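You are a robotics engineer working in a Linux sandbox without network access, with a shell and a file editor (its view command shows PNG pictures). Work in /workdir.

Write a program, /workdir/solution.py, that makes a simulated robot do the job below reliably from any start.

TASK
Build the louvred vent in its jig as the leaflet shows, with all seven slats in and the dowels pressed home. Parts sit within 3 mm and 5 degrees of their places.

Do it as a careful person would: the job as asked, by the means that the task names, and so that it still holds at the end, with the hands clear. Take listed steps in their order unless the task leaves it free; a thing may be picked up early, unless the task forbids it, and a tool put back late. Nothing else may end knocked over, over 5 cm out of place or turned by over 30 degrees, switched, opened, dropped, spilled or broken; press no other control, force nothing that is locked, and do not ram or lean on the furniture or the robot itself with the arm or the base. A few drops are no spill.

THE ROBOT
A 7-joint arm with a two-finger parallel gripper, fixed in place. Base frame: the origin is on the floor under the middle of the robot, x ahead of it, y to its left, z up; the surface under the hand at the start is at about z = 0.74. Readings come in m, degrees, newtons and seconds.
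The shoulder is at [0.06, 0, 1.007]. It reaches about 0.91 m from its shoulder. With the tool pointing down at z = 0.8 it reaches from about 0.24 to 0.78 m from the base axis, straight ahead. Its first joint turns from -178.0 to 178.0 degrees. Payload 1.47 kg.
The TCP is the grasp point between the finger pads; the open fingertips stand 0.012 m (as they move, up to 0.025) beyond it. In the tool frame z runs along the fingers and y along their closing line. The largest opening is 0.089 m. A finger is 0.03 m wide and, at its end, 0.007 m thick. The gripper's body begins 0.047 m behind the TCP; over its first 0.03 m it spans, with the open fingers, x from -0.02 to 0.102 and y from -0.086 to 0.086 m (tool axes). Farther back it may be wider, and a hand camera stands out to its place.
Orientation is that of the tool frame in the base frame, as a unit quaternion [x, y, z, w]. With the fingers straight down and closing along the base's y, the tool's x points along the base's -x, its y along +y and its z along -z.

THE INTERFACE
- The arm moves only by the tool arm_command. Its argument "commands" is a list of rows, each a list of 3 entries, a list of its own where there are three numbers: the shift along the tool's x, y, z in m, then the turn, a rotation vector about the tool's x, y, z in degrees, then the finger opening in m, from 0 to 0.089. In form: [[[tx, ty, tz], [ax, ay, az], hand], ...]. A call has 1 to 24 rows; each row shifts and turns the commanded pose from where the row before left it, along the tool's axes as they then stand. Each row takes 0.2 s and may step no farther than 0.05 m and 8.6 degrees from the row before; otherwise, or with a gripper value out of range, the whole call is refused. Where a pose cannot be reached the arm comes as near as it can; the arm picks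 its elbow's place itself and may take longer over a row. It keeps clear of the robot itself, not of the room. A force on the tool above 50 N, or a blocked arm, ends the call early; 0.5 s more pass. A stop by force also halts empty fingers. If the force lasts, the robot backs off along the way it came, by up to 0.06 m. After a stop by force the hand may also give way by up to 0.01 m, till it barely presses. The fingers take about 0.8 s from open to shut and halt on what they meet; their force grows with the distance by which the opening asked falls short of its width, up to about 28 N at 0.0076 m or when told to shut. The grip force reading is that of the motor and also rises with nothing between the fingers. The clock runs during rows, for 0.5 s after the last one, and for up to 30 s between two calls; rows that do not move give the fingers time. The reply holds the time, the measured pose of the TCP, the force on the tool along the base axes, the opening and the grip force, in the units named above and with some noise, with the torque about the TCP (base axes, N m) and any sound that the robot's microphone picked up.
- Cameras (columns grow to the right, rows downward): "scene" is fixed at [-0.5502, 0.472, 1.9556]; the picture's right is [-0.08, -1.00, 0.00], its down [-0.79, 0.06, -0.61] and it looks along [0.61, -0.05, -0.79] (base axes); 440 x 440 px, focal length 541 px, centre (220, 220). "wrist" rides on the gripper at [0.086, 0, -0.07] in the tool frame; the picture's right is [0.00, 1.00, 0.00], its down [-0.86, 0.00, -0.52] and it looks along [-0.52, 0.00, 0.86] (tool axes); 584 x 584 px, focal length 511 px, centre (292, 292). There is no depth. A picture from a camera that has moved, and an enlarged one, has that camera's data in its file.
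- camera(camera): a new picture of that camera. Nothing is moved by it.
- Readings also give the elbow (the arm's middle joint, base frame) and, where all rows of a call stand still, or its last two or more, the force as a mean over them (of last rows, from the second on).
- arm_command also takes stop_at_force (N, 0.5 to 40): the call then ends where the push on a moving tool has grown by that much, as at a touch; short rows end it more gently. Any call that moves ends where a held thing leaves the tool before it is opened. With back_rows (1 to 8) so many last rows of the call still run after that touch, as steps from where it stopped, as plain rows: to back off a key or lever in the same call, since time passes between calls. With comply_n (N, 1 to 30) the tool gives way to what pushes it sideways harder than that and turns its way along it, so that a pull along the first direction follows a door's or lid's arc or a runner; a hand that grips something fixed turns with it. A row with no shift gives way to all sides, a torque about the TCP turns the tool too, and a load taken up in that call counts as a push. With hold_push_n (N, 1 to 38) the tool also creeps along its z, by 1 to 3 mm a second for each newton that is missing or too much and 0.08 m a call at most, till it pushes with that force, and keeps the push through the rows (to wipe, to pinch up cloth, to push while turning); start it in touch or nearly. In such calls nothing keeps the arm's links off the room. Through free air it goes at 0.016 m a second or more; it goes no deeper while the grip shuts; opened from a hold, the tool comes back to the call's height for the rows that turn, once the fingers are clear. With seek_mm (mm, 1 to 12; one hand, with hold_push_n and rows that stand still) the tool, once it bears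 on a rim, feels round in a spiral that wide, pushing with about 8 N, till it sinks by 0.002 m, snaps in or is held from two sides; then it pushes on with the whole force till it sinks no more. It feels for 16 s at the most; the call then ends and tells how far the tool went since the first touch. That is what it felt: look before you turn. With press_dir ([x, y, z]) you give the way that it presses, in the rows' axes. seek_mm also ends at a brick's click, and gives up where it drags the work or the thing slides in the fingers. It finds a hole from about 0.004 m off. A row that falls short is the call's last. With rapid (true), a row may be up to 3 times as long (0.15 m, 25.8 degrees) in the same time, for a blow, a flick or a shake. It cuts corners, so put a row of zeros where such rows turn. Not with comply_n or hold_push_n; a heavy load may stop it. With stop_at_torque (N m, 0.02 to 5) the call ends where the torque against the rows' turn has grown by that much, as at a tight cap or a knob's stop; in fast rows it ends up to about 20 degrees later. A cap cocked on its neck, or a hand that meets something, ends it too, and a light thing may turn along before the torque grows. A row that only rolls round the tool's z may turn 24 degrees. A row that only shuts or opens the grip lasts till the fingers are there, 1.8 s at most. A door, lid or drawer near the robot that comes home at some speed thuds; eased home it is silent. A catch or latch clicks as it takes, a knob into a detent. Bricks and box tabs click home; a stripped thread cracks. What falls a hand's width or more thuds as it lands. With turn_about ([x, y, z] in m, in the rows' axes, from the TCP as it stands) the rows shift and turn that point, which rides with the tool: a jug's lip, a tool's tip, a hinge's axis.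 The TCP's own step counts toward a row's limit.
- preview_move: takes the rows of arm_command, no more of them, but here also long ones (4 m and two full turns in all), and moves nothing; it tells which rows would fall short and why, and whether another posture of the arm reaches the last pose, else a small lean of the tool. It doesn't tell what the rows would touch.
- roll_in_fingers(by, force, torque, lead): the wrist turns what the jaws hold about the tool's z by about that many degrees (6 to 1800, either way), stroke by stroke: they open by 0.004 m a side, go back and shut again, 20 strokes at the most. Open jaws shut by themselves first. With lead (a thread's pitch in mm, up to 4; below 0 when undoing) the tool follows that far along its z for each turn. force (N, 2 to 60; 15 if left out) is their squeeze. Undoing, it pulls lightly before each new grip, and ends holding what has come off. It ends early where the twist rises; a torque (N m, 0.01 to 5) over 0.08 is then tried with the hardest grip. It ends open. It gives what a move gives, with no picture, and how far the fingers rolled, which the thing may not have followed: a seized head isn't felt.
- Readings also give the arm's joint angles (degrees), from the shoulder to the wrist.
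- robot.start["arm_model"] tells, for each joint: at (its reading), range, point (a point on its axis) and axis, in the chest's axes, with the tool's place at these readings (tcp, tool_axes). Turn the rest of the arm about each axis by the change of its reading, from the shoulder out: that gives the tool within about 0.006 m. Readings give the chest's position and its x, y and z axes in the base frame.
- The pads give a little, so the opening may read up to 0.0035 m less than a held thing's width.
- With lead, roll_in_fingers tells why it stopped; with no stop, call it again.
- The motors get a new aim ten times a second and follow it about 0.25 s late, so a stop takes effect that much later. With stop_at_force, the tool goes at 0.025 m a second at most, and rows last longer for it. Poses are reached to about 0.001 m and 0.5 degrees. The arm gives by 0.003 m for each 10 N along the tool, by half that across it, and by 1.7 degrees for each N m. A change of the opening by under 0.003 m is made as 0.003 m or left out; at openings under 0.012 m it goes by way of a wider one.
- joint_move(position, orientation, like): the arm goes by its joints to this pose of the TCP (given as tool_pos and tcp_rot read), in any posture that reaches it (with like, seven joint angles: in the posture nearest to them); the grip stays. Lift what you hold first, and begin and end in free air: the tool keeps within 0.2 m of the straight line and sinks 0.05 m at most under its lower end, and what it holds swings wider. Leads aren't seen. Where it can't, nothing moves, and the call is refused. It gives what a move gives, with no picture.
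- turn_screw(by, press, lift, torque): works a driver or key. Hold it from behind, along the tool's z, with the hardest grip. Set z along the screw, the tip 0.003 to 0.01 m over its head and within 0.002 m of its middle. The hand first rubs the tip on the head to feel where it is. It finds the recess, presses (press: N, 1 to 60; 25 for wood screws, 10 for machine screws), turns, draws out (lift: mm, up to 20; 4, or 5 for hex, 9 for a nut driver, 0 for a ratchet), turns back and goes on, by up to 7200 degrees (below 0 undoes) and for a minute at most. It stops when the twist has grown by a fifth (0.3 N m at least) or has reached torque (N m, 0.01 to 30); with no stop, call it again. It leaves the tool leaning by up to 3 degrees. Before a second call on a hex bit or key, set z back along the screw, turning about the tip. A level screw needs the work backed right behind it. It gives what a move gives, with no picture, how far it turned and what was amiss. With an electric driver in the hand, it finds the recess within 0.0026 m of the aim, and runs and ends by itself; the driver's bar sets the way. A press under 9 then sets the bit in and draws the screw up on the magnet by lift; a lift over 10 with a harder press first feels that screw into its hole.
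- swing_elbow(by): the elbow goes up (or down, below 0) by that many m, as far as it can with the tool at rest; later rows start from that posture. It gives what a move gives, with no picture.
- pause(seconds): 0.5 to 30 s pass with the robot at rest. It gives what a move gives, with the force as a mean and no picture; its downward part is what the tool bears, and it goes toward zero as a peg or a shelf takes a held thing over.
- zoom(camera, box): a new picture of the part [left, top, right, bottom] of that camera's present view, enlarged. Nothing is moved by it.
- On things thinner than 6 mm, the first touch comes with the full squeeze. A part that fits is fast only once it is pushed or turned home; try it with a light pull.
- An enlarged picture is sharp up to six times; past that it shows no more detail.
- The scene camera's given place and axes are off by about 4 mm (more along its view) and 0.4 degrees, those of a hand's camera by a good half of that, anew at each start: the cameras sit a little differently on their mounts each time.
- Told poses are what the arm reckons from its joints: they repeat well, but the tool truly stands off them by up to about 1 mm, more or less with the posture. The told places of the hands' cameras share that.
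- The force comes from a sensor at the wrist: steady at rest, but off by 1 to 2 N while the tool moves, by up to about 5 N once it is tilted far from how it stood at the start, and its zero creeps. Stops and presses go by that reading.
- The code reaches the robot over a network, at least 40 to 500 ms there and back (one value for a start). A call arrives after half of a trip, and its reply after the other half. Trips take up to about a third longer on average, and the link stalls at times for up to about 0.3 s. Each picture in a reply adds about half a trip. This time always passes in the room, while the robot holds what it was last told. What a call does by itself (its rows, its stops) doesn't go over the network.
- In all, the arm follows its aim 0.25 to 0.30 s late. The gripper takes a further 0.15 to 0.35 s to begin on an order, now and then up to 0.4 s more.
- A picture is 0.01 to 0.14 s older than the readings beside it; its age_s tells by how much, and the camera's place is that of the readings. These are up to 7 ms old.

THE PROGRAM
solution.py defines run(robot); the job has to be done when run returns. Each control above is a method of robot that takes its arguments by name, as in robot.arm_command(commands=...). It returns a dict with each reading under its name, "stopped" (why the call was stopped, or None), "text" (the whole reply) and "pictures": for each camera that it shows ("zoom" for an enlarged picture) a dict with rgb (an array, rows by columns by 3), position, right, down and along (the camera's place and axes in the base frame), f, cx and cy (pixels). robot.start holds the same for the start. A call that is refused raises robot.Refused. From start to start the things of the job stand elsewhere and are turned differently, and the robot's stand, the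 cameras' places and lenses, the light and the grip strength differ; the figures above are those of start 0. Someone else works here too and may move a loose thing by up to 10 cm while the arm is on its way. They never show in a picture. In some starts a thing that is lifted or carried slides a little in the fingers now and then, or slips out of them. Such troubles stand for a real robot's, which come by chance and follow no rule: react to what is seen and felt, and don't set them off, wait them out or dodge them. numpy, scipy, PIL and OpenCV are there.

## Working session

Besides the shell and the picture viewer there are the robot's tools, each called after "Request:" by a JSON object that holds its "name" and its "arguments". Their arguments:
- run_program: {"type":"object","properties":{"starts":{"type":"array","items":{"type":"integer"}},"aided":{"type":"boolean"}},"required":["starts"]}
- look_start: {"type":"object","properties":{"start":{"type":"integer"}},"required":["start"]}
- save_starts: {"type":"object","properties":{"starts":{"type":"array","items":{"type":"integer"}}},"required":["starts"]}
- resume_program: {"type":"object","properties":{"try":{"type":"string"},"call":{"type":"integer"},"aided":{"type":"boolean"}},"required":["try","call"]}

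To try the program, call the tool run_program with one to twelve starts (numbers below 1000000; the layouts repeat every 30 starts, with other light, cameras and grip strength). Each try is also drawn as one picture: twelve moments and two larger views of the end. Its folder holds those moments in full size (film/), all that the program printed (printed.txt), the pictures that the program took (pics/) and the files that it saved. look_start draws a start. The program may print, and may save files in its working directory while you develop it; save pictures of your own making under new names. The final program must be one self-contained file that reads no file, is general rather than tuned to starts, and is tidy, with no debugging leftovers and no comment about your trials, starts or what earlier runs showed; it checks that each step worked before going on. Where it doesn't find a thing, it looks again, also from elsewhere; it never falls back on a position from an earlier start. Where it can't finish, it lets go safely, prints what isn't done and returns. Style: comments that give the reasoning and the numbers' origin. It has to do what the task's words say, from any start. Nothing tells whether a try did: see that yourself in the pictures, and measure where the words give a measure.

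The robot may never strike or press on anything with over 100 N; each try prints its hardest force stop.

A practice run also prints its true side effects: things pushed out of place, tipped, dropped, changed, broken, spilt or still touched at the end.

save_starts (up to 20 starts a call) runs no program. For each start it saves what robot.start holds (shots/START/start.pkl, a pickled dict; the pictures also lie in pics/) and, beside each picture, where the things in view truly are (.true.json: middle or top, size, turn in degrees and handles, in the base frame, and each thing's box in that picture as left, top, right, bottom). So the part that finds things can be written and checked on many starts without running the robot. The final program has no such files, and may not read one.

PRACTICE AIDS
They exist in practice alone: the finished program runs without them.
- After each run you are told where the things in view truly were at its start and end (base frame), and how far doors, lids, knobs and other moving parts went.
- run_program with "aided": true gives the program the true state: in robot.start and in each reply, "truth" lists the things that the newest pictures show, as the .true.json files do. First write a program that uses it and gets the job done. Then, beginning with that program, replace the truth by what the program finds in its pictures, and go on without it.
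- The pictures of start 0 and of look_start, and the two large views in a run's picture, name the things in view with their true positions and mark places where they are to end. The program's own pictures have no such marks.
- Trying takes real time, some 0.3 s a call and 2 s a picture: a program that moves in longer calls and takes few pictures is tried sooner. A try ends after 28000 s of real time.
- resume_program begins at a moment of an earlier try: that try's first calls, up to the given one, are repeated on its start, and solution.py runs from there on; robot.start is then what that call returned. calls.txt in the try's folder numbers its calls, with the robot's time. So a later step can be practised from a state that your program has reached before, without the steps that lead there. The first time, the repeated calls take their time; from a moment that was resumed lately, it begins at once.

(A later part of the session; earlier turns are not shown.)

```bash
cd /workdir; sed -n 264,506p src/g_build.py
```

```text
    # ------------------------------------------------------------------ picking up

    def hover(self, T, way):
        over = self.planner.lookout(T, way, self.room())
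        if over is None:
            raise Trouble('there is no room for the hand')
        self.arm.opening = OPEN
        self.travel(over)

    def see_part(self, thing, grip):
        """Measure a loose part's pose anew from where the hand is about to take it."""
        kind, face = thing.kind, thing.pose @ grip.face
        self.hover(thing.pose @ grip.tool, face[:3, 2])
        picture = self.snap()
        if face[2, 2] > 0.9999:          # it lies flat
            spread = [0.0025, 0.002, 0, 0, 0, min(5, np.degrees(0.0015 / kind.half[0]))]
        elif abs(face[2, 0]) > 0.9999:   # it stands on end
            spread = [0, 0.0025, 0.0025, 3, 0.5, 3]
        else:
            spread = [0.002, 0.002, 0.0015, 2, 1, 1]
        face = fit_closely(grip.edges, face, picture, spread, kind.tint, self.room(thing).boxes)
        if face is None or wood_share(kind, face, grip.half, [picture]) < 0.8:
            raise Trouble(f'the {kind.name} is not where it was')
        thing.pose = face @ inv(grip.face)
        self.grain = Grain(picture, face, grip.half) if kind.red else None

    def pick(self, thing, grip):
        arm, kind = self.arm, thing.kind
        self.tried.append(thing.pose @ grip.tool)
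        self.see_part(thing, grip)
        at, way = thing.pose @ grip.tool, thing.pose[:3, :3] @ grip.way
        arm.set_fingers(grip.width + SPARE)
        sunk, over = 0.0, shift(*0.03 * way) @ at
        if way[2] > 0.9999 and bare_hand(grip.width).lowest(at) < self.level + 2 * MM:
            # The pads have to reach nearly down to the bench, so they feel for it.
            touched = arm.follow([over, raised(at, 0.004)], step=0.005, stop_at_force=4) or arm.follow(
                [raised(at, -0.008)], step=0.001, stop_at_force=3)
            arm.follow([raised(arm.aim, -0.001)], rest=1)   # at a stop the hand may have backed off the bench
            sunk = self.level - Hand(arm.opening).lowest(arm.measured)
            blocked = not touched or abs(sunk) > 3.5 * MM
            if not blocked:
                at = raised(at, -sunk)
                arm.move(at)
        else:
            blocked = arm.follow([over, at], step=0.005, stop_at_force=5)
        if blocked:
            arm.follow([over])
            raise Trouble(f'the fingers met something beside the {kind.name}')
        tool = raised(arm.measured, sunk)
        if not -4 * MM < arm.set_fingers(0) - grip.width < 1.5 * MM:
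            arm.set_fingers(grip.width + SPARE)
            arm.follow([over])
            raise Trouble(f'the fingers did not close on the {kind.name}')
        # The pads centre the part and square it; its place along them stays as it was seen.
        hold = inv(tool) @ thing.pose
        square = inv(grip.tool)[:3, :3]
        swivel = np.degrees(rotvec(pose(hold[:3, :3] @ square.T))[1])
        self.held, self.grip = thing, grip
        self.hold = pose(turn('y', swivel)[:3, :3] @ square, hold[:3, 3] * [1, 0, 1])
        self.loose.remove(thing)
        arm.move(raised(at, 0.022), step=0.005, stop_at_force=15)

    def holds(self):
        return self.held is not None and self.arm.reply['width'] > self.grip.width - 4 * MM

    def see_hold(self, picture):
        """Measure how the part lies in the fingers, where it can slide and swivel; returns whether it was seen.

        The camera lies in the plane of these moves, so it tells them apart by how wide the part shows,
        and red wood also by its grain.
        """
        kind, grip, pivot = self.held.kind, self.grip, shift(*self.grip.pivot)
        if not self.holds():
            raise Trouble(f'the {kind.name} slipped out of the fingers')
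        guess, found, spreads = picture.tool @ self.hold @ grip.face, None, [(3, 4, 2), (4, 6, 6)]
        if kind.red:
            T, match = self.grain.locate(picture, guess, grip.pivot)
            if match > 0.45:   # true matches reach 0.6 and more
                guess, found, spreads = T, T, [(1, 1, 1)]
        for along, down, swivel in spreads:
            T = fit_closely(moved(inv(pivot), grip.edges), guess @ pivot, picture,
                            [along * MM, 0.5 * MM, down * MM, 0.2, swivel, 0.2], kind.tint)
            if T is not None:
                found = T @ inv(pivot)
                break
        if found is not None:
            self.hold = inv(picture.tool) @ found @ inv(grip.face)
            self.grain = Grain(picture, found, grip.half) if kind.red else None
        return found is not None

    # ------------------------------------------------------------------ building in

    def see_frame(self, picture):
        """Where the jambs show from this very posture, as a small move of the whole frame."""
        if not all(kind.name in self.built for kind in JAMBS.values()):
            return np.eye(4)
        centre = picture.tool @ self.hold
        picture.cover([(centre, self.held.kind.half)], 1.5 * MM)
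        centre = pose(pos=centre[:3, 3])
        edges = np.vstack([moved(inv(centre) @ self.built[kind.name].pose, jamb_top(side)) for side, kind in JAMBS.items()])
        screens = boxes_of(thing for thing in self.built.values() if thing.kind in (DOWEL, STRIP))
        T, share, count = fit(edges, centre, [picture], [0.0022, 0.0022, 0.0015, 0, 0, 0.2], RED, screens)
        return T @ inv(centre) if share > 0.35 and count > 15 else np.eye(4)

    def before(self, seat, lie):
        """The hand's pose for a picture of the held part together with its guides."""
        T = seat.backed(seat.frame @ lie @ inv(self.hold), seat.travel + 0.015)
        if seat.kind is STRIP:   # it would hide its dowels, so look from beside them
            return shift(*0.035 * np.sign(apply(inv(self.jig), seat.frame[:3, 3])[1]) * self.jig[:3, 1]) @ T
        if seat.kind is RAIL:    # its tail shows best over the dark plate
            return shift(*-0.025 * np.sign(T[:3, 0] @ seat.frame[:3, 0]) * seat.frame[:3, 0]) @ T
        return T

    def push(self, seat, home, short):
        """Take the hand to `short` before home; after a touch push on while that gains way."""
        arm, left = self.arm, np.inf
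        goal = seat.backed(home, short or -1.5 * MM)
        while True:
            stopped = arm.follow([goal], step=0.003, rest=2, stop_at_force=seat.push)
            before, left = left, (arm.measured[:3, 3] - home[:3, 3]) @ seat.frame[:3, 2]
            if not stopped or before - left < MM or left < short + 1.5 * MM:
                return left

    def enter(self, seat, lie, drift, aim):
        """One try at the seat; returns whether the part is in."""
        arm = self.arm
        frame, tool = drift @ seat.frame @ shift(*np.array(aim) * MM), lie @ inv(self.hold)
        home = frame @ tool
        short = self.planner.release(seat, seat.frame @ tool, self.room(), self.grip, least=0)
        if short is None:
            raise Trouble(f'the {seat.name} has slid too far in the fingers')
        first, *others = (frame @ station @ tool for station in seat.stations(1 if tool[0, 0] > 0 else -1))
        arm.move(*[seat.backed(first, 0.008)] * 2, first, step=0.012, rest=2)
        idle = np.array(arm.reply['torque'])

        def caught():
            # A part that catches at one end swivels between the pads, which takes 0.3 N m but hardly any force.
            return abs((arm.reply['torque'] - idle) @ home[:3, 1]) > 0.25

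        self.engaged = seat
        # The arm lags its aim, so it rests at each corner.
        arm.follow([T for T in others for _ in range(3)], step=0.002, stop_at_force=seat.push)
        entered = (arm.measured[:3, 3] - home[:3, 3]) @ frame[:3, 2] < seat.travel - 2.5 * MM and not caught()
        if entered:
            self.push(seat, home, short)
            entered = not (short and caught())
        picture = self.snap()
        self.see_hold(picture)
        T = inv(drift) @ picture.tool @ self.hold
        along, _, angle = seat.error(T)
        if seat.kind is RAIL and along < seat.travel - 0.015 and angle < 2.5:
            return True   # both tails are in; if it sticks it would lift the jambs, so it is pressed home instead
        return entered and seat.guides(T)

    def back_out(self):
        """Draw the held part out of its guides; returns False if it is stuck there."""
        arm, seat = self.arm, self.engaged
        by = seat.foot(seat.frame @ seat.lies[0]) + seat.travel + 0.012 - seat.foot(arm.aim @ self.hold)
        if arm.follow([seat.backed(arm.aim, by)], step=0.004, stop_at_force=20):
            return False
        self.engaged = None
        return True

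    def insert(self, seat, lie):
        """Take the held part into its seat."""
        for aim in AIMS:
            picture = self.snap()
            if not self.see_hold(picture):
                raise Trouble(f'the {seat.kind.name} is not seen in the fingers')
            if self.enter(seat, lie, self.see_frame(picture), aim) or not self.back_out():
                return
            self.arm.move(self.before(seat, lie), step=0.008, rest=1)
            self.arm.take_posture(self.arm.joints)
        raise Trouble(f'the {seat.name} does not go in')

    def bear(self, seat, home, idle, force, until):
        """Push on till the hand is `until` before home or has borne on with that force; returns how far it stays short.

        The arm gives sideways under a push, by up to 0.4 of it, which would cock and wedge a dowel.
        So it goes in small steps, each of which also steers the side force out (the arm gives 0.35 mm per N).
        """
        arm, way, borne = self.arm, seat.frame[:3, 2], 0
        for _ in range(40):
            felt = np.array(arm.reply['ft_force']) - idle
            left, push = (arm.measured[:3, 3] - home[:3, 3]) @ way, felt @ way
            borne += push > force
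            step = 0.35 * (felt - push * way) - np.clip(0.3 * (force + 1 - push), -1, 2) * way
            if left < until or borne > 3 or arm.follow([shift(*step * MM) @ arm.aim], rest=2):
                break
        return left

    def insert_dowel(self, seat, lie):
        """The pads hide how a dowel lies in them, so it feels for its hole. Once in, it would lift the jamb if pulled."""
        arm = self.arm
        home = self.see_frame(self.snap()) @ seat.frame @ lie @ inv(self.hold)
        for aim in DOWEL_AIMS:
            aside = apply(turn('z', heading(home[:3, 0])), (*aim, 0)) * MM
            arm.move(shift(*aside) @ seat.backed(home, seat.travel + 0.004), step=0.006, rest=3)
            idle = np.array(arm.reply['ft_force'])
            self.engaged = seat
            # It sinks 5 mm into its hole before the fit tightens.
            if self.bear(seat, home, idle, 3, seat.travel - 0.004) < seat.travel - 0.003:
                self.bear(seat, home, idle, seat.push, seat.most + 1.5 * MM)
                if self.holds():
                    return
            if not self.holds() or not self.back_out():
                break
        raise Trouble(f'the {seat.name} does not go in')

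    def let_go(self, way):
        """Open a little and draw the fingers back the way they came."""
        arm = self.arm
        self.held.pose = arm.measured @ self.hold
        arm.set_fingers(self.grip.loose)
        self.held = self.engaged = None
        arm.follow([shift(*way * 0.035) @ arm.aim], step=0.009)

    def press(self, seat, spot, start, force):
        """Push a spot (in the seat's frame) home with the shut fingers; returns how far it stays short."""
        arm, hand = self.arm, Hand(0)
        room = self.room()
        point = apply(seat.frame, spot)
        options = []
        for a in range(0, 360, 90):
            T = flat(*point, heading(self.jig[:3, 0]) + a) @ DOWN @ shift(z=-tip(0))
            q = self.planner.posture(T, room)
            if q is not None and room.gap(raised(T, 0.002), hand) > 0:
                options.append((self.kinematics.strain(q) + abs(q[6] - arm.joints[6]) / 400, a, T))
        if not options:
            raise Trouble(f'the fingers cannot get at the {seat.name}')
        home = min(options, key=lambda option: option[:2])[2]
        arm.opening = 0
        self.travel(seat.backed(home, start + 0.008), 0.085)
        idle = np.array(arm.reply['ft_force'])
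        arm.follow([seat.backed(home, -0.004)], step=0.002, stop_at_force=4)
        left = self.bear(seat, home, idle, force, -2.5 * MM)
        arm.follow([seat.backed(home, max(left, 0) + by) for by in (0.003, 0.02)], step=0.008)
        return left

    # ------------------------------------------------------------------ parts that lie awkwardly

    def free_spots(self, thing, axis, margin):
```

```bash
cd /workdir; cat src/b_arm.py; cat src/e_find.py
```

```text
# ---------------------------------------------------------------------------- the hand and the arm

OPEN = 0.089
PAD = 0.015            # half the width of a pad
DOWN = turn('x', 180)  # fingers down, the camera on the +x side
STRAIGHT = 23          # joint 4 with the arm stretched
CAMERA_TILT = 31.15    # the wrist camera looks this far from the fingers' direction
WRIST_CAMERA = shift(0.0856, 0, -0.0696) @ turn('y', -CAMERA_TILT) @ turn('z', 90)


def tip(opening):
    """How far the fingertips stand beyond the TCP; the linkage swings them along an arc."""
    return np.interp(opening, [0, 0.02, 0.045, 0.07, OPEN], [0.0244, 0.0252, 0.0236, 0.0185, 0.0124])


def finger_boxes(opening):
    """Pads, their backing and the linkage in the tool frame, as measured on the hand's outline."""
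    t, w = tip(opening), opening / 2
    elbow_y = np.interp(opening, [0, 0.02, 0.045, OPEN], [0.051, 0.061, 0.071, 0.086])
    elbow_z = np.interp(opening, [0, 0.02, 0.045, OPEN], [-0.036, -0.041, -0.049, -0.066])
    boxes = []
    for side in (-1, 1):
        boxes += [box((-PAD, PAD), (side * w, side * (w + 0.007)), (t - 0.040, t)),
                  box((-0.008, 0.008), (side * (w + 0.007), side * (w + 0.0135)), (t - 0.050, t - 0.008)),
                  box((-0.014, 0.014), (side * (w + 0.004), side * (w + 0.016)), (t - 0.066, t - 0.038))]
        a, b = np.array([0, side * (w + 0.014), t - 0.047]), np.array([0, side * elbow_y, elbow_z])
        slope = np.degrees(np.arctan2(b[2] - a[2], b[1] - a[1]))
        boxes.append((shift(*(a + b) / 2) @ turn('x', slope) @ shift(z=-side * 0.006),
                      np.array([0.007, np.linalg.norm(b - a) / 2, 0.007])))
    return boxes


BODY_BOXES = [box((-0.028, 0.028), (-0.052, 0.052), (-0.080, -0.047)),
              box((-0.036, 0.036), (-0.052, 0.052), (-0.150, -0.080)),
              box((-0.058, -0.034), (-0.017, 0.017), (-0.120, -0.080)),   # the cable's plug
              box((0.071, 0.108), (-0.014, 0.014), (-0.100, -0.063)),     # the camera
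              box((-0.045, 0.045), (-0.045, 0.045), (-0.290, -0.150))]    # the last wrist link
BODY_POINTS = box_outline(BODY_BOXES, 0.008)


class Hand:
    """The hand at one opening, with what it holds, as boxes and as points on their edges."""

    def __init__(self, opening, load=()):
        fingers = finger_boxes(opening)
        self.loaded, self.boxes = bool(load), fingers + BODY_BOXES + list(load)
        self.points = np.vstack([box_outline(fingers + list(load), 0.005), BODY_POINTS])

    def lowest(self, T):
        return (self.points @ T[2, :3]).min() + T[2, 3]


bare_hand = functools.cache(Hand)


class Kinematics:
    """The arm's model from robot.start, used to choose poses that it reaches in an easy posture."""

    def __init__(self, start):
        model, chest = start['arm_model'], np.array(start['chest position'])
        self.zero = np.array(model['at'])
        self.low, self.high = np.array(model['range']).T + [[5], [-5]]
        self.points = np.array(model['point']) + chest
        self.axes = np.array(model['axis']) / np.linalg.norm(model['axis'], axis=1)[:, None]
        self.tool = pose(Rotation.from_matrix(np.array(model['tool_axes']).T).as_matrix(), model['tcp'] + chest)
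        self.shoulder = self.points[1]

    def forward(self, q):
        """The tool's pose, and a point on and the direction of each joint's axis."""
        turns = Rotation.from_rotvec(self.axes * np.radians(q - self.zero)[:, None]).as_matrix()
        R, t = np.eye(3), np.zeros(3)
        points, axes = np.empty((7, 3)), np.empty((7, 3))
        for i in range(7):
            points[i], axes[i] = R @ self.points[i] + t, R @ self.axes[i]
            R = R @ turns[i]
            t = points[i] - R @ self.points[i]
        return pose(R, t) @ self.tool, points, axes

    def bearing(self, point):
        return heading(point - self.shoulder)

    def radius(self, point):
        return np.linalg.norm((point - self.shoulder)[:2])

    def solve_from(self, T, q, bend=15):
        """Damped Newton steps with joint 3 held, since it only swings the elbow.

        The elbow has to stay bent by `bend`; 15 degrees leave 6 mm of reach for the model's error.
        """
        q, free = np.array(q, float), [0, 1, 3, 4, 5, 6]
        for _ in range(30):
            now, points, axes = self.forward(q)
            error = np.r_[T[:3, 3] - now[:3, 3], 0.3 * rotvec(T @ inv(now))]
            if np.linalg.norm(error) < 0.3 * MM:
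                return q if q[3] > STRAIGHT + bend else None
            J = np.vstack([np.cross(axes, now[:3, 3] - points).T, 0.3 * axes.T])[:, free]
            step = np.degrees(np.linalg.solve(J.T @ J + 2e-4 * np.eye(6), J.T @ error))
            q[free] += step * min(1, 25 / np.abs(step).max())
            q = np.clip(q, self.low, self.high)
        return None

    def solve(self, T, strict=True):
        """Joint angles that reach T with the elbow up and, if strict, the wrist bent inward; or None."""
        behind = apply(T, (0, 0, -0.247))  # where the last joint's axis passes the wrist
        span = np.linalg.norm(behind - self.shoulder)
        if strict and (not 0.17 < span < 0.72 or self.radius(behind) < 0.13):
            return None
        arm = [self.bearing(behind), np.interp(span, (0.2, 0.45, 0.7), (-30, 5, 65)), 0,
               np.interp(span, (0.2, 0.45, 0.7), (170, 125, 30))]
        wrist = self.forward(np.r_[arm, 0, 0, 0])[0][:3, :3].T @ T[:3, :3]
        q5, q6, q7 = heading(-wrist[:, 2]), np.degrees(np.arccos(wrist[2, 2])), -heading(wrist[2])
        for roll in (q7, -np.sign(q7) * 165)[:1 + (abs(q7) > 150)]:
            q = self.solve_from(T, np.clip(arm + [q5, q6, roll], self.low, self.high), 15 if strict else 5)
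            if q is not None and (not strict or q[3] < 175 and q[5] > 12 and abs(q[4]) < 120):
                return q
        return None

    @staticmethod
    def strain(q):
        """Zero for an easy posture, about one where the arm is nearly stretched or folded or a joint near its end."""
        return (np.maximum([(60 - q[3]) / 20, (q[3] - 155) / 15, (30 - q[5]) / 20, (abs(q[4]) - 80) / 40,
                            (abs(q[6]) - 155) / 15], 0) ** 2).sum()

    def link_points(self, q):
        """The centre line of the forearm and wrist; these links are about 0.05 m in radius."""
        points = self.forward(q)[1]
        return np.vstack([np.linspace(points[3], points[4], 8), np.linspace(points[4], points[6], 4)])


class Arm:
    """Sends rows. They are relative to the commanded pose, so that pose is kept here as `aim`."""

    def __init__(self, robot):
        self.robot = robot
        self.reply = robot.start
        self.kinematics = Kinematics(robot.start)
        self.aim = self.measured
        self.aim_is_exact = False
        self.opening = OPEN

    @property
    def measured(self):
        return pose(Rotation.from_quat(self.reply['tcp_rot']).as_matrix(), self.reply['tool_pos'])

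    @property
    def joints(self):
        return np.array(self.reply['joint angles'])

    def follow(self, poses, step=0.03, degrees=7.0, rest=0, **options):
        """Go through the poses in straight lines; returns the reason of a stop, or None."""
        path = [self.aim]
        for T in poses:
            start = path[-1]
            distance, angle = apart(start, T)
            count = int(max(1, np.ceil(distance / step - 1e-6), np.ceil(angle / degrees - 1e-6)))
            path += [between(start, T, (i + 1) / count) for i in range(count)]
        path += [path[-1]] * rest
        for first in range(0, len(path) - 1, 24):
            part = path[first:first + 25]
            steps = [inv(A) @ B for A, B in zip(part, part[1:])]
            rows = [[D[:3, 3].tolist(), np.degrees(rotvec(D)).tolist(), float(self.opening)] for D in steps]
            self.reply = self.robot.arm_command(commands=rows, **options)
            self.aim = part[-1]
            if self.reply['stopped']:
                self.aim = self.stopped_at(part)
                self.aim_is_exact = False
                if 'left the tool' in self.reply['stopped']:
                    raise Trouble('the part slipped out of the fingers')
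                return self.reply['stopped']
            if 'out of reach' in self.reply['text']:
                self.aim, self.aim_is_exact = self.measured, False
                raise Trouble('a pose is out of reach')
        return None

    def stopped_at(self, path):
        """After a stop at a touch the commanded pose lies on the row's line, abreast of the tool."""
        row = re.search(r'row (\d+)', self.reply['stopped'])
        if not row or "row's line" not in self.reply['stopped']:
            return self.measured
        A, B = path[int(row.group(1)) - 1], path[int(row.group(1))]
        line = B[:3, 3] - A[:3, 3]
        if np.linalg.norm(line) < 1e-6:
            return B
        along = (self.measured[:3, 3] - A[:3, 3]) @ line / (line @ line)
        return pose(B[:3, :3], A[:3, 3] + along * line)

    def move(self, *poses, **options):
        """A move through free air, which has to arrive."""
        stopped = self.follow(poses, **options)
        if stopped:
            raise Trouble('a move was stopped: ' + stopped)
        # At rest the tool stands within about 1 mm and 0.7 degrees; after a wide swing it needs time to get there.
        for limit in (1.2, 1.6, 2.5, 4):
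            distance, angle = apart(self.measured, self.aim)
            if distance < limit * MM and angle < 0.7 * limit:
                return
            goal = self.aim
            if limit > 1.2 and not self.aim_is_exact:
                self.aim = self.measured
            self.follow([goal])
        self.aim, self.aim_is_exact = self.measured, False
        raise Trouble('a pose was not reached')

    def set_fingers(self, opening):
        self.opening = opening
        self.follow([self.aim], rest=2)
        return self.reply['width']

    def take_posture(self, q):
        """In free air: take the planned posture, which also makes `aim` exact again."""
        if self.aim_is_exact and np.abs(self.joints - q).max() < 12:
            return
        try:
            self.reply = self.robot.joint_move(position=self.aim[:3, 3].tolist(), like=q.tolist(),
                                               orientation=Rotation.from_matrix(self.aim[:3, :3]).as_quat().tolist())
        except self.robot.Refused:
            return
        self.aim_is_exact = not self.reply['stopped']
        if self.reply['stopped']:
            self.aim = self.measured
            raise Trouble('a change of posture was stopped')


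# ---------------------------------------------------------------------------- finding things

class Thing:
    def __init__(self, kind, T, stray=False):
        self.kind, self.pose = kind, T
        self.stray = stray   # it has fallen and may lie any way up
        self.short = 0.0     # how far it stays before home, once it is built in

    @property
    def boxes(self):
        return [(self.pose, self.kind.half)]

    def overlaps(self, boxes):
        core = self.kind.points * (1 - 2 * MM / self.kind.half)
        axis = np.outer(np.linspace(-0.9, 0.9, 40), self.kind.half * [1, 0, 0])
        return gap(apply(self.pose, np.vstack([core, axis])), boxes) < -0.5 * MM


def boxes_of(things):
    return [B for thing in things for B in thing.boxes]


def wood_like(rgb, red, camera):
    """Which of these balanced colours may be red wood, or pale wood.

    (R - G) / (R + G) is 0.21 to 0.24 in red wood and 0.06 to 0.16 in pale; where red is overexposed it does not tell.
    """
    r, g, b = np.moveaxis(rgb, -1, 0) + 1
    return ((r - b) / (r + b) > 0.15) & ((((r - g) / (r + g) > 0.185) == red) | (r > 250 * camera.gain[0]))


def wood_share(kind, T, half, pictures):
    """How much of the top of a box at T has this kind's colour."""
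    u, v = np.meshgrid(np.linspace(-0.9, 0.9, 30), [-0.4, 0.14, 0.4])
    points = apply(T, np.dstack([u, v, np.ones_like(u)]) * half)
    rgb = np.vstack([picture.sample(points, np.eye(3)).reshape(-1, 3) for picture in pictures])
    rgb, camera = rgb[np.isfinite(rgb[:, 0])], pictures[0].camera
    return (wood_like(rgb, kind.red, camera) | (rgb[:, 0] > 249 * camera.gain[0])).mean() if len(rgb) else 0.0


def find_jig(pictures, level, shoulder):
    """The jig anywhere in reach, to a centimetre or so, or None."""
    plan = Plan(pictures, shift(z=level + PLATE + JIG_RIM_Z), (-0.3, 0.9), (-0.85, 0.85), 0.004, YELLOW)
    (score, T), = plan.search(JIG_RIMS, range(0, 180, 2), 1)
    if score < 0.42:   # other things reach about 0.35, the jig 0.55 and more
        return None
    away = T[:3, 0] @ (T[:3, 3] - shoulder) > 0
    return T @ turn('z', 0 if away else 180) @ shift(z=-JIG_RIM_Z)


def find_leaflet(pictures, bench, area):
    """Its foot shows as a long bright edge just above the bench; so does the bench's front, which is left out."""
    foot = face_edges(rectangle((0, 0.1), (-0.21, 0.21)), 0)
    plan = Plan(pictures, bench @ shift(z=0.004), (0, area[0][1]), area[1], 0.003, BRIGHT)
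    fits = [fit(LEAFLET_EDGES, T, pictures, [0.004, 0.012, 0.001, 0, 0.5, 1], BRIGHT)
            for _, T in plan.search(foot[foot[:, 0, 0] < 0.01], np.arange(-60, 61, 1.0), 8)]
    T, share, _ = max(fits, key=lambda result: result[1])
    return T if share > 0.55 else None


def jamb_like(T, pictures, spread):
    """Which jamb this is and which way round: only the right guess has its groove mouths on edges."""
    guesses = []
    for (side, kind), flip in itertools.product(JAMBS.items(), (0, 180)):
        placing, share, _ = fit(kind.edges, T @ turn('z', flip), pictures, spread, kind.tint)
        x, y, z = kind.edges[:, 0].T
        mouths = kind.edges[(np.abs(x) < 0.121) & (np.abs(y * side + 0.008) < 0.0035) & (z > 0.022)]
        guesses.append((share + fit(mouths, placing, pictures, np.zeros(6), kind.tint)[1], kind, placing, share))
    return max(guesses, key=lambda guess: guess[0])[1:]


def candidates(kind, pictures, bench, area, height):
    """(score, thing) for what looks like this kind, standing with its middle at this height."""
    half = kind.half
    rim_z = 0 if kind is DOWEL else half[2] - (0.7 * MM if kind is SLAT else 0)
    rim = face_edges(rectangle((-half[0], half[0]), (-half[1], half[1])), 0, 0.002)
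    step = min(10, np.degrees(0.0035 / half[:2].max()))
    plan = Plan(pictures, bench @ shift(z=height + rim_z), *area, 0.002, kind.tint)
    for score, T in plan.search(rim, np.arange(0, 180, step), 40):
        T = T @ shift(z=-rim_z)
        if score > 0.42 and wood_share(kind, T, half, pictures) > 0.8:
            yield score, Thing(kind, T)


def find_slat_block(slats, pictures, bench):
    """While it holds slats they hide much of it, so try it under them, slot by slot."""
    fits = []
    for slot in SLOTS:
        T = slats[0].pose @ shift(y=-slot)
        T[2, 3] = bench[2, 3] + SLAT_BLOCK.half[2]
        inside = sum(abs(apply(inv(T), slat.pose[:3, 3])[1]) < SLAT_BLOCK.half[1] for slat in slats)
        T, share, _ = fit(SLAT_BLOCK.edges, T, pictures, [0.002, 0.001, 0, 0, 0, 0.5], WOOD, boxes_of(slats))
        fits.append((inside + share, T))
    return Thing(SLAT_BLOCK, max(fits, key=lambda result: result[0])[1])


def find_things(pictures, bench, area, wanted, taken):
    """The loose things on the bench. wanted tells how many of each kind; taken are boxes where none can be."""
    found, wanted = [], dict(wanted)
    for kinds in ((JAMBS[1], STRIP, RAIL), (SLAT, DOWEL_BLOCK, SLAT_BLOCK), (DOWEL,)):
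        options = [option for kind in kinds for option in
                   candidates(kind, pictures, bench, area, kind.half[2] + (SLOT_FLOOR if kind is SLAT else 0))]
        for score, thing in sorted(options, key=lambda option: -option[0]):
            kind = thing.kind
            others = [other for other in found if {kind, other.kind} != {SLAT, SLAT_BLOCK}]
            if thing.overlaps(taken + boxes_of(others)):
                continue
            spread = [2 * MM, 2 * MM, 0, 0, 0, np.degrees(1.5 * MM / kind.half[:2].max())]
            if kind in JAMBS.values():
                thing.kind, thing.pose, share = jamb_like(thing.pose, pictures, spread)
            else:
                edges = SLAT_TOP if kind is SLAT else kind.edges
                thing.pose, share, _ = fit(edges, thing.pose, pictures, spread, kind.tint, taken + boxes_of(found))
            # Look-alikes reach 0.8 among the red things and 1.2 among the pale; the real ones 1.2 and 1.35 or more.
            if wanted[thing.kind] and score + share > (1.0 if kind.red else 1.28):
                wanted[thing.kind] -= 1
                found.append(thing)
        slats = [thing for thing in found if thing.kind is SLAT]
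        if slats and wanted[SLAT_BLOCK]:
            found.append(find_slat_block(slats, pictures, bench))
            wanted[SLAT_BLOCK] = 0
    return found


class Leftovers:
    """The wood in the pictures that no known thing accounts for, in which to find a part that has fallen.

    A pixel counts 1 if it may be such a part, -1 if it cannot be, and 0 if it may as well be something known.
    """

    def __init__(self, pictures, red, bench, alike, unlike):
        self.bench, self.views = bench, []
        alike = [(B, half + 1.5 * MM) for B, half in alike]
        top = placed(bench, [box(*BENCH, (-0.01, 0))])
        for picture in pictures:
            rgb = cv2.blur(picture.rgb, (3, 3))[::2, ::2] * picture.camera.gain
            rays = (np.indices(rgb.shape[:2]).reshape(2, -1)[::-1].T * 2 - picture.middle) / picture.f
            rays = np.c_[rays, np.ones(len(rays))] @ picture.pose[:3, :3].T
            to_alike, to_unlike, to_bench = (first_hit(picture.pose[:3, 3], rays, boxes).reshape(rgb.shape[:2])
                                             for boxes in (alike, unlike, top))
            wood = wood_like(rgb, red, picture.camera) & (rgb[..., 0] - rgb[..., 2] > 25)
            known = (np.isfinite(to_alike) | np.isinf(to_bench)
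                     | np.isfinite(to_unlike) & wood_like(rgb, not red, picture.camera))
            value = np.where(wood, 1 - known, -1) * np.isfinite(rgb[..., 0])
            self.views.append((picture, np.pad(value, 1), np.pad(np.min([to_alike, to_unlike, to_bench], 0), 1)))

    def values(self, points):
        """For each picture: its camera's place, the points' depths, and their counts, 0 where they are hidden."""
        for picture, value, free in self.views:
            column, row = np.moveaxis(np.clip(picture.pixels(points) / 2 + 1.5, 0, len(value) - 1).astype(int), -1, 0)
            eye = picture.pose[:3, 3]
            depth = np.maximum((points - eye) @ picture.pose[:3, 2], 0.05)
            yield eye, depth, value[row, column] * (depth < free[row, column] + 3 * MM)

    def cover(self, half, turns, places, samples):
        """For each pose of a box, the counts summed over its silhouettes; its largest face, 0.45 m off, makes one."""
        normals = np.vstack([np.eye(3), -np.eye(3)])
        areas = half.prod() / np.tile(half, 2) / (half.prod() / half.min())
        faces = np.repeat(np.arange(6), np.ceil(samples * areas).astype(int))
        spread = (np.outer(np.arange(len(faces)), (0.8192, 0.6710, 0.5497)) % 1) * 2 - 1   # an even scatter
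        points = np.where(normals[faces], normals[faces], spread) * half
        weights = (areas / np.bincount(faces))[faces]
        total = np.zeros(len(places))
        for eye, depth, value in self.values(points @ turns.transpose(0, 2, 1) + places[:, None]):
            toward = np.einsum('ti,tij->tj', eye - places, turns)
            shown = (np.maximum(toward @ normals.T - np.tile(half, 2), 0)[:, faces] * value)
            total += (shown * (0.45 / depth) ** 2 / depth) @ weights
        return total

    def search(self, half, guesses, anywhere=True):
        """The pose in which a box covers the most, near one of the guesses or anywhere on the bench, and that cover."""
        rng, poses = np.random.default_rng(0), [T @ turn('x', a) for T in guesses for a in range(0, 180, 15)]
        if anywhere:
            points = apply(self.bench, rng.uniform(*np.array([*BENCH, (0, 0.075)]).T, (400000, 3)))
            values = np.array([value for *_, value in self.values(points)])
            points = points[(values.sum(0) > 1) & (values.sum(0) > 0.6 * np.abs(values).sum(0))]
            pairs = points[rng.integers(len(points), size=(30000, 2))] if len(points) else np.empty((0, 2, 3))
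            length = np.linalg.norm(pairs[:, 1] - pairs[:, 0], axis=1)
            for a, b in pairs[(length > half[0] / 2) & (length < 2 * half[0])][:2500]:
                pitch = np.degrees(np.arcsin((a - b)[2] / np.linalg.norm(b - a)))
                poses.append(flat(*(a + b) / 2, heading(b - a)) @ turn('y', pitch) @ turn('x', rng.uniform(0, 180)))
        if not poses:
            return None, 0.0
        turns, places = np.array(poses)[:, :3, :3], np.array(poses)[:, :3, 3]
        spread = np.array([half[0] / 6, 0.006, 0.006, 0.35, 0.008 / half[0], 0.008 / half[0]])
        for scatter in np.r_[np.geomspace(1, 0.05, 16), 0]:
            places[:, 2] = np.maximum(places[:, 2], self.bench[2, 3] + np.abs(turns[:, 2]) @ half)
            cover = self.cover(half, turns, places, 36 if scatter > 0.4 else 200)
            count = 600 if scatter > 0.5 else 200
            best = np.resize(np.argsort(-cover)[:count // 15], count)
            steps = rng.normal(size=(count, 6)) * spread * scatter * (rng.random((count, 6)) < 0.6)
            steps[:count // 15] = 0
            places = places[best] + np.einsum('tij,tj->ti', turns[best], steps[:, :3])
            turns = turns[best] @ Rotation.from_rotvec(steps[:, 3:]).as_matrix()
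        return pose(turns[0], places[0]), cover.max()


def right_way_up(kind, T, pictures, screens):
    """Of the poses that fill the same box as T: the one that a jamb's marks show, else the most upright."""
    if kind is DOWEL:
        return T @ turn('x', np.degrees(np.arctan2(-T[2, 1], T[2, 2])))
    poses = [T @ twin for twin in HALF_TURNS]
    for side, jamb in JAMBS.items():
        if kind is jamb:
            return max(poses, key=lambda T: fit(jamb_marks(side), T, pictures, [MM, 0, 0, 0, 0, 0], RED, screens)[2])
    return max(poses, key=lambda T: T[2, 2])


def settled(kind, T, level):
    """T made exact if it is that of a part lying on the bench."""
    heights = np.sort(apply(T, CORNERS * kind.half)[:, 2]) - level
    if np.abs(heights[:4]).max() > 5 * MM or abs(T[2, 0]) > 0.5:   # the thinnest thing that it could rest on has 7 mm
        return T
    roll = turn('x', 90 * np.round(np.degrees(np.arctan2(T[2, 1], T[2, 2])) / 90))
    return flat(*T[:2, 3], level + np.abs(roll[2, :3]) @ kind.half, heading(T[:3, 0])) @ roll
```

```bash
cd /workdir; cat src/d_parts.py; sed -n 1,40p src/a_head.py; cat dev/wrap.py dev/x7.py dev/mkd.sh dev/sum.sh dev/mk.py dev/ed.py
```

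```text
# ---------------------------------------------------------------------------- the kit
# All sizes were measured in close pictures of the parts. A part's frame lies in its middle, with
# x along its length, y across its thickness and z up as it is built in.

PLATE = 0.012                                  # the jig's plate above the bench
JAMB_Y = 0.082                                 # a jamb's middle; the jig leaves it 1 mm each way
SOCKET_X = 0.131                               # the dovetail sockets
MOUTHS = -0.114 + 0.031 * np.arange(7)         # where the grooves break through a jamb's top
HOLE_X, HOLE_Y, HOLE_DEPTH = 0.105, 0.0036, 0.017
SLOTS = 0.031 * np.arange(-3, 4)               # the slat block's slots
SLOT_FLOOR = 0.008                             # how high a slat stands in its slot
HALF_TURNS = [np.eye(4), turn('z', 180), turn('x', 180), turn('y', 180)]


def chamfered(half, by):
    return np.vstack([CORNERS * (np.array(half) - by * (1 - np.eye(3)[axis])) for axis in range(3)])


def mirrored(edges, axis):
    return edges * (1 - 2 * np.eye(3)[axis])


def all_corners(edges):
    edges = np.vstack([edges, mirrored(edges, 0)])
    return np.vstack([edges, mirrored(edges, 1)])


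def jamb_top(side):
    """The top of the left jamb (side 1, its grooves face -y) or of its mirror image."""
    notches = [(x, 0.00545, 0.00545) for x in MOUTHS] + [(x, 0.0059, 0.0078) for x in (-SOCKET_X, SOCKET_X)]
    outline = [(0.15, -0.012), (0.15, 0.012), (-0.15, 0.012), (-0.15, -0.012)]
    for x, mouth, back in sorted(notches):
        outline += [(x - mouth, -0.012), (x - back, -0.005), (x + back, -0.005), (x + mouth, -0.012)]
    edges = np.vstack([face_edges(outline, 0.023)] + [hole_edges(x, HOLE_Y, 0.023, 0.0052) for x in (-HOLE_X, HOLE_X)])
    return edges if side > 0 else mirrored(edges, 1)


def jamb_marks(side):
    """What tells a jamb's faces apart: the mouths and holes in its top and the grooves in its inner face."""
    top = jamb_top(1)
    top = top[(np.abs(top[:, 0, 0]) < 0.121) & (np.abs(top[:, 0, 1]) < 0.0115)]
    grooves = [face_edges([(x - 0.00545, 0.023), (x + 0.00545, 0.023), (x + 0.0414, -0.013), (x + 0.036, -0.0184)], 0.012)
               for x in MOUTHS]
    edges = np.vstack([top, moved(turn('x', 90), np.vstack(grooves)[::3])])
    return edges if side > 0 else mirrored(edges, 1)


def rail_top():
    """The tails and their shoulders are tapered by 1.5 mm, so the top face is that much smaller."""
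    end = np.array([(0.0681, -0.009), (0.0681, -0.0034), (0.0751, -0.0057), (0.0751, 0.0057), (0.0681, 0.0034),
                    (0.0681, 0.009)])
    return face_edges(np.vstack([end, -end]), 0.023, 0.002)


def strip_top():
    return np.vstack([face_edges(rectangle((-0.15, 0.15), (-0.017, 0.017)), 0.007)]
                     + [hole_edges(x, 0, 0.007, 0.0054) for x in (-HOLE_X, HOLE_X)])


def dowel_corners():
    angles = np.linspace(0, 2 * np.pi, 16, endpoint=False)
    return np.array([(end * x, radius * np.cos(a), radius * np.sin(a)) for a in angles for end in (-1, 1)
                     for x, radius in ((0.016, 0.0033), (0.0142, 0.005))])


class Kind:
    """A sort of thing. The corners span its body; top holds the edges of a top face that stands out from the sides."""

    def __init__(self, name, count, corners, red=False, top=None, twins=HALF_TURNS, spacing=0.003):
        self.name, self.count, self.half, self.red = name, count, corners.max(0), red
        self.twins = twins   # the turns after which it is the same again
        self.tint = RED if red else PALE
        self.outline = hull_edges(corners, spacing)
        self.edges = self.outline if top is None else np.vstack([top, self.outline[self.outline[:, 3, 2] < 0.99]])
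        self.close = balanced(self.edges, 2)   # the edges for close pictures
        self.points = box_outline([(np.eye(4), self.half)], 0.006)


JAMB_HALF, SLAT_HALF = (0.15, 0.012, 0.023), (0.0765, 0.0035, 0.025)
JAMBS = {side: Kind(name, 1, CORNERS * JAMB_HALF, True, jamb_top(side), twins=[np.eye(4)])
         for side, name in ((1, 'left jamb'), (-1, 'right jamb'))}
RAIL = Kind('end rail', 2, np.vstack([CORNERS * half for half in (
    (0.0681, 0.009, 0.023), (0.0696, 0.009, 0.019), (0.0751, 0.0057, 0.023), (0.0766, 0.0072, 0.019))]), True, rail_top())
STRIP = Kind('cover strip', 2, CORNERS * (0.15, 0.017, 0.007), True, strip_top())
DOWEL = Kind('dowel', 4, dowel_corners(), spacing=0.001)
SLAT = Kind('slat', 7, chamfered(SLAT_HALF, 1.3 * MM), spacing=0.002)
SLAT.tint = LIT + PALE
SLAT_TOP = SLAT.edges[SLAT.edges[:, 0, 2] > 0.018]   # what shows of it between its neighbours
SLAT_UPRIGHT = np.abs(SLAT.edges[:, 1, 2]) > 0.9
SLAT.close = np.vstack([SLAT.edges[SLAT_UPRIGHT],
                        balanced(SLAT.edges[~SLAT_UPRIGHT & (crosswise(SLAT.edges) | (SLAT.edges[:, 0, 2] > 0))], 8)])
SLAT_BLOCK = Kind('slat block', 1, CORNERS * (0.045, 0.108, 0.012))
DOWEL_BLOCK = Kind('dowel block', 1, CORNERS * (0.075, 0.02, 0.01))
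PARTS = [*JAMBS.values(), STRIP, RAIL, SLAT, DOWEL]
KINDS = PARTS + [SLAT_BLOCK, DOWEL_BLOCK]

# The jig: side blocks, and end stops with a filler between the jambs. Its screw heads lie flush
# with the blocks and look the same from all sides, so they serve to measure the camera's mounting.
JIG_BOXES = ([box((-0.165, 0.165), (-0.110, 0.110), (-PLATE, 0))]
             + [box((a * 0.080, a * 0.140), (b * 0.095, b * 0.113), (0, 0.0135)) for a in (-1, 1) for b in (-1, 1)]
             + [box((a * 0.151, a * 0.167), (-0.099, 0.099), (0, 0.0135)) for a in (-1, 1)]
             + [box((a * 0.140, a * 0.151), (-0.069, 0.069), (0, 0.0135)) for a in (-1, 1)])
END_STOP = np.array([(0.140, -0.069), (0.151, -0.069), (0.151, -0.099), (0.167, -0.099), (0.167, 0.099),
                     (0.151, 0.099), (0.151, 0.069), (0.140, 0.069)])
JIG_RIMS = np.vstack([face_edges(END_STOP, 0), face_edges(-END_STOP, 0),
                      all_corners(face_edges(rectangle((0.080, 0.140), (0.095, 0.113)), 0))])
JIG_RIM_Z = 0.012
JIG_SCREWS = all_corners(np.vstack([hole_edges(x, y, 0.0135, 0.0034) for x, y in ((0.159, 0.082), (0.110, 0.104))]))

JIG_WOOD = np.array([205, 180, 135])   # the end stops' colour, to which the pictures are balanced

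# The jig is fixed to a bench in a corner of the room. In the jig's frame, as measured in pictures from above:
BENCH = ((-0.205, 0.485), (-0.62, 0.62))
WALLS = [box((0.49, 0.7), (-0.8, 1.2), (0, 0.9)), box((-0.8, 0.5), (-0.8, -0.63), (0, 0.9))]
AREA = ((-0.28, 0.48), (-0.62, 0.66))   # where to search; things may stick out over the free edges

# The leaflet is an A3 sheet on an easel; its frame lies in the middle of its foot, x to the back.
SHEET = turn('y', -60)
LEAFLET_EDGES = moved(SHEET, face_edges(rectangle((0, 0.3), (-0.21, 0.21)), 0))
LEAFLET_BOXES = (placed(SHEET, [box((0, 0.305), (-0.212, 0.212), (-0.01, 0.002))])
                 + [box((0.15, 0.2), (-0.212, 0.212), (-0.004, 0.265)), box((0, 0.2), (-0.212, 0.212), (-0.004, 0.004))])
"""Build the louvred vent: two jambs, two end rails, seven slats, four dowels, two cover strips.

Poses are 4 x 4 matrices in the base frame, lengths are metres and angles degrees.
The jig's frame has its origin in the middle of the plate's top, x along the jambs and away
from the robot, y to the left and z up.
"""
import contextlib
import functools
import itertools
import re

import cv2
import numpy as np
import scipy.fft
from scipy.ndimage import gaussian_filter1d, maximum_filter1d
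from scipy.spatial import ConvexHull
from scipy.spatial.transform import Rotation

MM = 0.001
UP = np.array([0, 0, 1.0])


class Trouble(Exception):
    """A step did not work; the caller may look again and retry."""


class NoWay(Trouble):
    """No clear way leads to a pose."""


# ---------------------------------------------------------------------------- poses

def pose(rot=None, pos=(0, 0, 0)):
    T = np.eye(4)
    if rot is not None:
        T[:3, :3] = rot
    T[:3, 3] = pos
    return T




# ================= dev instrumentation
import pickle,time,traceback,builtins
np.set_printoptions(precision=2,suppress=True,linewidth=200)
LOG=[]; NCALL=[0]; TXT=[]
def print(*a): TXT.append(' '.join(str(x) for x in a))
def P6(T): return np.r_[T[:3,3]*1e3,np.degrees(rotvec(T))].round(2)
def P4(T): return np.r_[T[:3,3]*1e3,heading(T[:3,0])].round(1)
_init=Picture.__init__
def _pinit(self,data,camera):
    _init(self,data,camera); self.n=len(LOG); LOG.append(dict(data=data,fits=[],call=NCALL[0]))
Picture.__init__=_pinit
_fit=fit
def fit(edges,guess,pictures,spread,tint=WOOD,screens=(),camera_spread=None):
    r=_fit(edges,guess,pictures,spread,tint,screens,camera_spread)
    who=sys._getframe(1).f_code.co_name
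    if who not in('find_things','jamb_like','find_leaflet','find_slat_block','<listcomp>','fit_closely'):
        print('    fit',who,'pic',pictures[0].n,'d',P6(inv(guess)@r[0]),'share %.2f n %d'%r[1:])
        for p in pictures: LOG[p.n]['fits'].append(dict(who=who,edges=edges.astype(np.float32),guess=guess,T=r[0],spread=spread,tint=tint,screens=screens,err=p.camera.error,gain=p.camera.gain.copy(),mask=np.packbits(np.isnan(p.rgb[...,0]))))
    return r
import sys
class Spy:
    def __init__(s,r): s.r=r; s.start=r.start; s.Refused=r.Refused
    def __getattr__(s,n):
        def f(**k):
            NCALL[0]+=1; r=getattr(s.r,n)(**k)
            if n=='arm_command' and (len(k)>1 or r['stopped'] or sys._getframe(3).f_code.co_name=='enter'): print('    call',NCALL[0],'t',r['time_s'],'F',r['ft_force'],'M',r['torque'],'w',r['width'],(r['stopped'] or '')[:70])
            if 'short' in r['text'] or 'reach' in r['text'] or 'thud' in r['text'] or (r['stopped'] and 'as much as' not in r['stopped']) or 'sound' in r['text']: print('    TEXT',NCALL[0],r.get('joint angles'),r['text'].split('chest axes:')[-1][50:350].replace('\n',' | '))
            return r
        return f
def _trace(name,after=None):
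    f=getattr(Builder,name)
    def g(self,*a,**k):
        r=f(self,*a,**k)
        if after: after(self,r,*a)
        return r
    setattr(Builder,name,g)
_trace('travel',lambda s,r,*a:print('    at',P4(s.arm.aim),'q',s.arm.joints.round().astype(int),'off',P6(inv(s.arm.aim)@s.arm.measured)[:3]))
_trace('calibrate',lambda s,r:print('JIG',P4(s.jig),'cam',P6(s.camera.error)))
_trace('take_stock',lambda s,r,*a:print('STOCK',[(t.kind.name,*P4(t.pose).round().astype(int).tolist()) for t in s.loose],None if s.leaflet is None else P4(s.leaflet)))
_trace('pick',lambda s,r,t,g:print('  picked',t.kind.name,'grip',P6(g.tool),'cost',round(g.cost,2),'w',s.arm.reply['width']))
_trace('enter',lambda s,r,seat,lie,drift,aim:print('  entered',r,'aim',aim,'drift',(P6(inv(seat.frame)@drift@seat.frame))[[0,1,2,5]]))
_trace('insert_dowel',lambda s,r,seat,lie:print('  entered True dowel',P6(inv(seat.frame)@s.arm.measured@s.hold)[:3]))
_trace('back_out',lambda s,r:print('  backed out',r))
_sh=Builder.see_hold
def _see_hold(s,pic):
    h=s.hold; pv=shift(*s.grip.pivot); r=_sh(s,pic)
    if s.held.kind is not DOWEL: print('    hold pic',pic.n,r,P6(inv(h@pv)@s.hold@pv)[[0,1,2,4]])
    return r
Builder.see_hold=_see_hold
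_gl=Grain.locate
def _loc(s,pic,guess,pivot):
    r=_gl(s,pic,guess,pivot); pv=shift(*pivot); print('    grain %.2f'%r[1],P6(inv(guess@pv)@r[0]@pv)[[0,2,4]]); return r
Grain.locate=_loc
_fc=fit_closely
def fit_closely(edges,guess,picture,spread,tint,screens=()):
    r=_fc(edges,guess,picture,spread,tint,screens); who=sys._getframe(1).f_code.co_name
    if who=='see_part' or r is None: print('    close',who,'pic',picture.n,None if r is None else P6(inv(guess)@r))
    LOG[picture.n]['fits'].append(dict(who=who,edges=edges.astype(np.float32),guess=guess,T=guess if r is None else r,spread=spread,tint=tint,screens=screens,err=picture.camera.error,gain=picture.camera.gain.copy(),mask=np.packbits(np.isnan(picture.rgb[...,0]))))
    return r
_trace('press',lambda s,r,*a:print('  pressed, left %.1f'%(r*1e3)))
_trace('check',lambda s,r,*a:print('  checked, left %.1f'%(r*1e3)))
_err=Seat.error
def _e(self,T):
    r=_err(self,T)
    if sys._getframe(1).f_code.co_name=='enter': print('    seat error %.1f %.1f %.1f'%(r[0]*1e3,r[1]*1e3,r[2]))
    return r
Seat.error=_e
_trace('feel_plate',lambda s,r:print('LEVEL',s.level))
_trace('set_down',lambda s,r,*a:print('  set down',P4(s.loose[-1].pose)))
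_trace('look_into_jig',lambda s,r,*a:print('  frame',[(n,P4(inv(s.jig)@t.pose)) for n,t in s.built.items() if 'jamb' in n]))
_trace('find_fallen',lambda s,r,k,*a:print('FALLEN',k.name,[(P4(t.pose),t.pose[2,:3].round(2)) for t in r]))
_ls=Leftovers.search
def _search(s,half,guesses,anywhere=True):
    r=_ls(s,half,guesses,anywhere); print('    leftovers',len(s.views),'pics cover %.2f'%r[1],None if r[0] is None else (P4(r[0]),r[0][2,:3].round(2))); return r
Leftovers.search=_search
_trace('stage',lambda s,r,t,c,axis,seat=None:print('  stage axis',axis,'onward' if seat else 'open',r,len(c)))
_trace('drag',lambda s,r,*a:print('  dragged'))
_trace('bear',lambda s,r,seat,home,idle,force,until:print('    bear',force,'left %.1f'%(r*1e3),'felt',(np.array(s.arm.reply['ft_force'])-idle).round(1)))
def save_state(b,name):
    th=lambda t:(t.kind.name,t.pose,t.stray)
    pickle.dump(dict(call=NCALL[0],err=b.camera.error,gain=b.camera.gain,level=b.level,jig=b.jig,leaflet=b.leaflet,loose=[th(t) for t in b.loose],built={n:th(t) for n,t in b.built.items()},aim=b.arm.aim,opening=b.arm.opening,model=MODEL[0]),open(name,'wb'))
def load_state(b,d):
    K={k.name:k for k in KINDS}; th=lambda t:Thing(K[t[0]],*t[1:])
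    b.camera.error,b.level,b.jig,b.leaflet=d['err'],d['level'],d['jig'],d['leaflet']; b.loose=[th(t) for t in d['loose']]; b.built={n:th(t) for n,t in d['built'].items()}
    b.camera.gain=d['gain']; b.measured_up=True; b.done=set(b.built)
    b.arm.aim,b.arm.opening=d['aim'],d['opening']; NCALL[0]=d['call']
MODEL=[None]; SKIP=(); NAMES=list(STEPS); T0=time.time(); NTR=[0]
Builder.to_do=lambda s:[n for i,n in enumerate(NAMES) if n not in s.done and FIRST<=i<LAST and i not in SKIP]
_bi=Builder.build_in
def _build_in(s,name):
    i=NAMES.index(name); save_state(s,'state%d.pkl'%i if not os.path.exists('state%d.pkl'%i) else 'state%d_%d.pkl'%(i,NTR[0])); print('STEP',i,name,'call',NCALL[0],'t',s.arm.reply['time_s'],'real',round(time.time()-T0)); _bi(s,name)
Builder.build_in=_build_in
_rec=Builder.recover
def _recover(s):
    NTR[0]+=1; print('  recover call',NCALL[0],'w',s.arm.reply['width'],P4(s.arm.measured)); s.robot.camera(camera='scene'); s.snap(); _rec(s)
Builder.recover=_recover
import os
def run(robot):
    robot=Spy(robot)
    if STATE: robot.start={**robot.start,**STATE['model']}
    MODEL[0]={k:robot.start[k] for k in('arm_model','chest position')}
    b=Builder(robot)
    try:
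        if STATE: load_state(b,STATE)
        if EXTRA: EXTRA(b)
        b.work()
        if b.to_do(): print('Not done',b.to_do()[0]); b.free_hand(); b.rise(0.1)
        save_state(b,'state%d.pkl'%LAST); print('END call',NCALL[0],'t',b.arm.reply['time_s'],'real',round(time.time()-T0))
    except Exception: print(traceback.format_exc())
    pickle.dump(LOG,open('log.pkl','wb')); open('log.txt','w').write('\n'.join(TXT)+'\n')
    builtins.print('; '.join(t[:70] if t[:3]!='Tra' else t[-120:] for t in TXT if t[:3] in('Tro','Tra','END','Not'))[:600])
# emulated slips: DROPS[step] = fraction of the carry at which the fingers open
EXTRA=None
_follow=Arm.follow; ARMED=[None]; DONE=set()
_tr=Builder.travel
def _travel(s,goal,height=0.06):
    i=NAMES.index(s.to_do()[0]) if s.to_do() else -1
    key=round(float(s.robot.start['tool_pos'][0])*1e4)
    if s.held and i not in DONE and i in DROPS:
        DONE.add(i); rng=np.random.default_rng([SEED,i,int(abs(s.jig[1,3])*1e3)]); ARMED[0]=rng.choice([0,0,0.1,0.25,0.5,0.8,1])+rng.uniform(0,0.08) if DROPS[i] is None else DROPS[i]
    _tr(s,goal,height)
Builder.travel=_travel
def follow(s,poses,step=0.03,degrees=7.0,rest=0,**o):
    if ARMED[0] is None or o: return _follow(s,poses,step,degrees,rest,**o)
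    f,ARMED[0]=ARMED[0],None; path=[s.aim]
    for T in poses:
        A=path[-1]; d,a=apart(A,T); n=int(max(1,np.ceil(d/step-1e-6),np.ceil(a/degrees-1e-6))); path+=[between(A,T,(i+1)/n) for i in range(n)]
    k=int(np.clip(round(f*(len(path)-5)),1,len(path)-4)); part=path[max(0,k-19):k+4]
    if k>19: _follow(s,path[1:k-18],step*1.01,degrees*1.01)
    w=s.reply['width']+0.005; n=len(part)-1
    rows=[[D[:3,3].tolist(),np.degrees(rotvec(D)).tolist(),float(max(w,0.0125) if j>=n-3 else 0)] for j,D in enumerate(inv(A)@B for A,B in zip(part,part[1:]))]
    s.reply=s.robot.arm_command(commands=rows); s.aim=part[-1]; print('DROP f %.2f'%f,P4(s.measured))
    s.opening=0; _follow(s,[raised(s.aim,0.0)],rest=0) if False else None
    s.opening=max(w,0.0125); _follow(s,[s.aim],rest=2); s.reply={**s.reply,'width':0.0}; s.lost=True
    raise Trouble('DROPPED')
Arm.follow=follow
_holds=Builder.holds
Builder.holds=lambda s:_holds(s) and not getattr(s.arm,'lost',False)
_pk2=Builder.pick
def _pick2(s,t,g): s.arm.lost=False; _pk2(s,t,g)
Builder.pick=_pick2
#!/bin/bash
# mkd.sh FIRST LAST 'DROPS dict' SEED [RUN:START]
cd /workdir; python dev/mk.py $1 $2 $5; sed -i 's/^EXTRA=None$//' solution.py; cat dev/x7.py >> solution.py; echo "DROPS=$3; SEED=$4" >> solution.py
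#!/bin/bash
# sum.sh RUN : one line per start
for d in /workdir/runs/$(printf %03d $1)_start*; do echo -n "== ${d##*start}:"; grep -E "^STEP|entered|^Trouble|set down|Traceback|^END|^Not done|^FALLEN|dragged" $d/log.txt | awk '/^STEP/{printf " %s",$2; next} /entered True/{next} /entered False/{printf "x"; next} /set down/{printf "d"; next} /dragged/{printf "g"; next} /^FALLEN/{printf "F"; next} /^END/{printf " END %s",$5; next} {s=$0; sub(/Trouble: (the )?/,"",s); printf "[%s]", substr(s,1,60)}'; echo; done
import sys,glob,pickle
# mk.py final | mk.py first last [run]
src=''.join(open(f).read() for f in sorted(glob.glob('/workdir/src/*.py')))
if sys.argv[1]!='final':
    first,last=int(sys.argv[1]),int(sys.argv[2]); st=None
    if len(sys.argv)>3:
        r=sys.argv[3].split(':'); d=glob.glob('/workdir/runs/%03d_start%s'%(int(r[0]),r[1] if r[1:] else '*'))[0]; st=open(d+'/state%d.pkl'%first,'rb').read(); print(d,'call',pickle.loads(st)['call'])
    src+=open('/workdir/dev/wrap.py').read()+'\nFIRST,LAST=%d,%d\nSTATE=%s\n'%(first,last,'pickle.loads(%r)'%st if st else None)
    src+=open(sys.argv[4]).read() if len(sys.argv)>4 else 'EXTRA=None\n'
open('/workdir/solution.py','w').write(src)
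def sub(f,a,b,n=1):
    s=open(f).read(); assert s.count(a)>=1,(f,a); open(f,'w').write(s.replace(a,b) if n==0 else s.replace(a,b,n))
def cut(f,a,b,new):
    s=open(f).read(); i=s.index(a); j=s.index(b,i); open(f,'w').write(s[:i]+new+s[j:])
A,B,C,D,E,F,G=['/workdir/src/'+n+'.py' for n in('a_head','b_arm','c_eyes','d_parts','e_find','f_plan','g_build')]
W='/workdir/dev/wrap.py'
```

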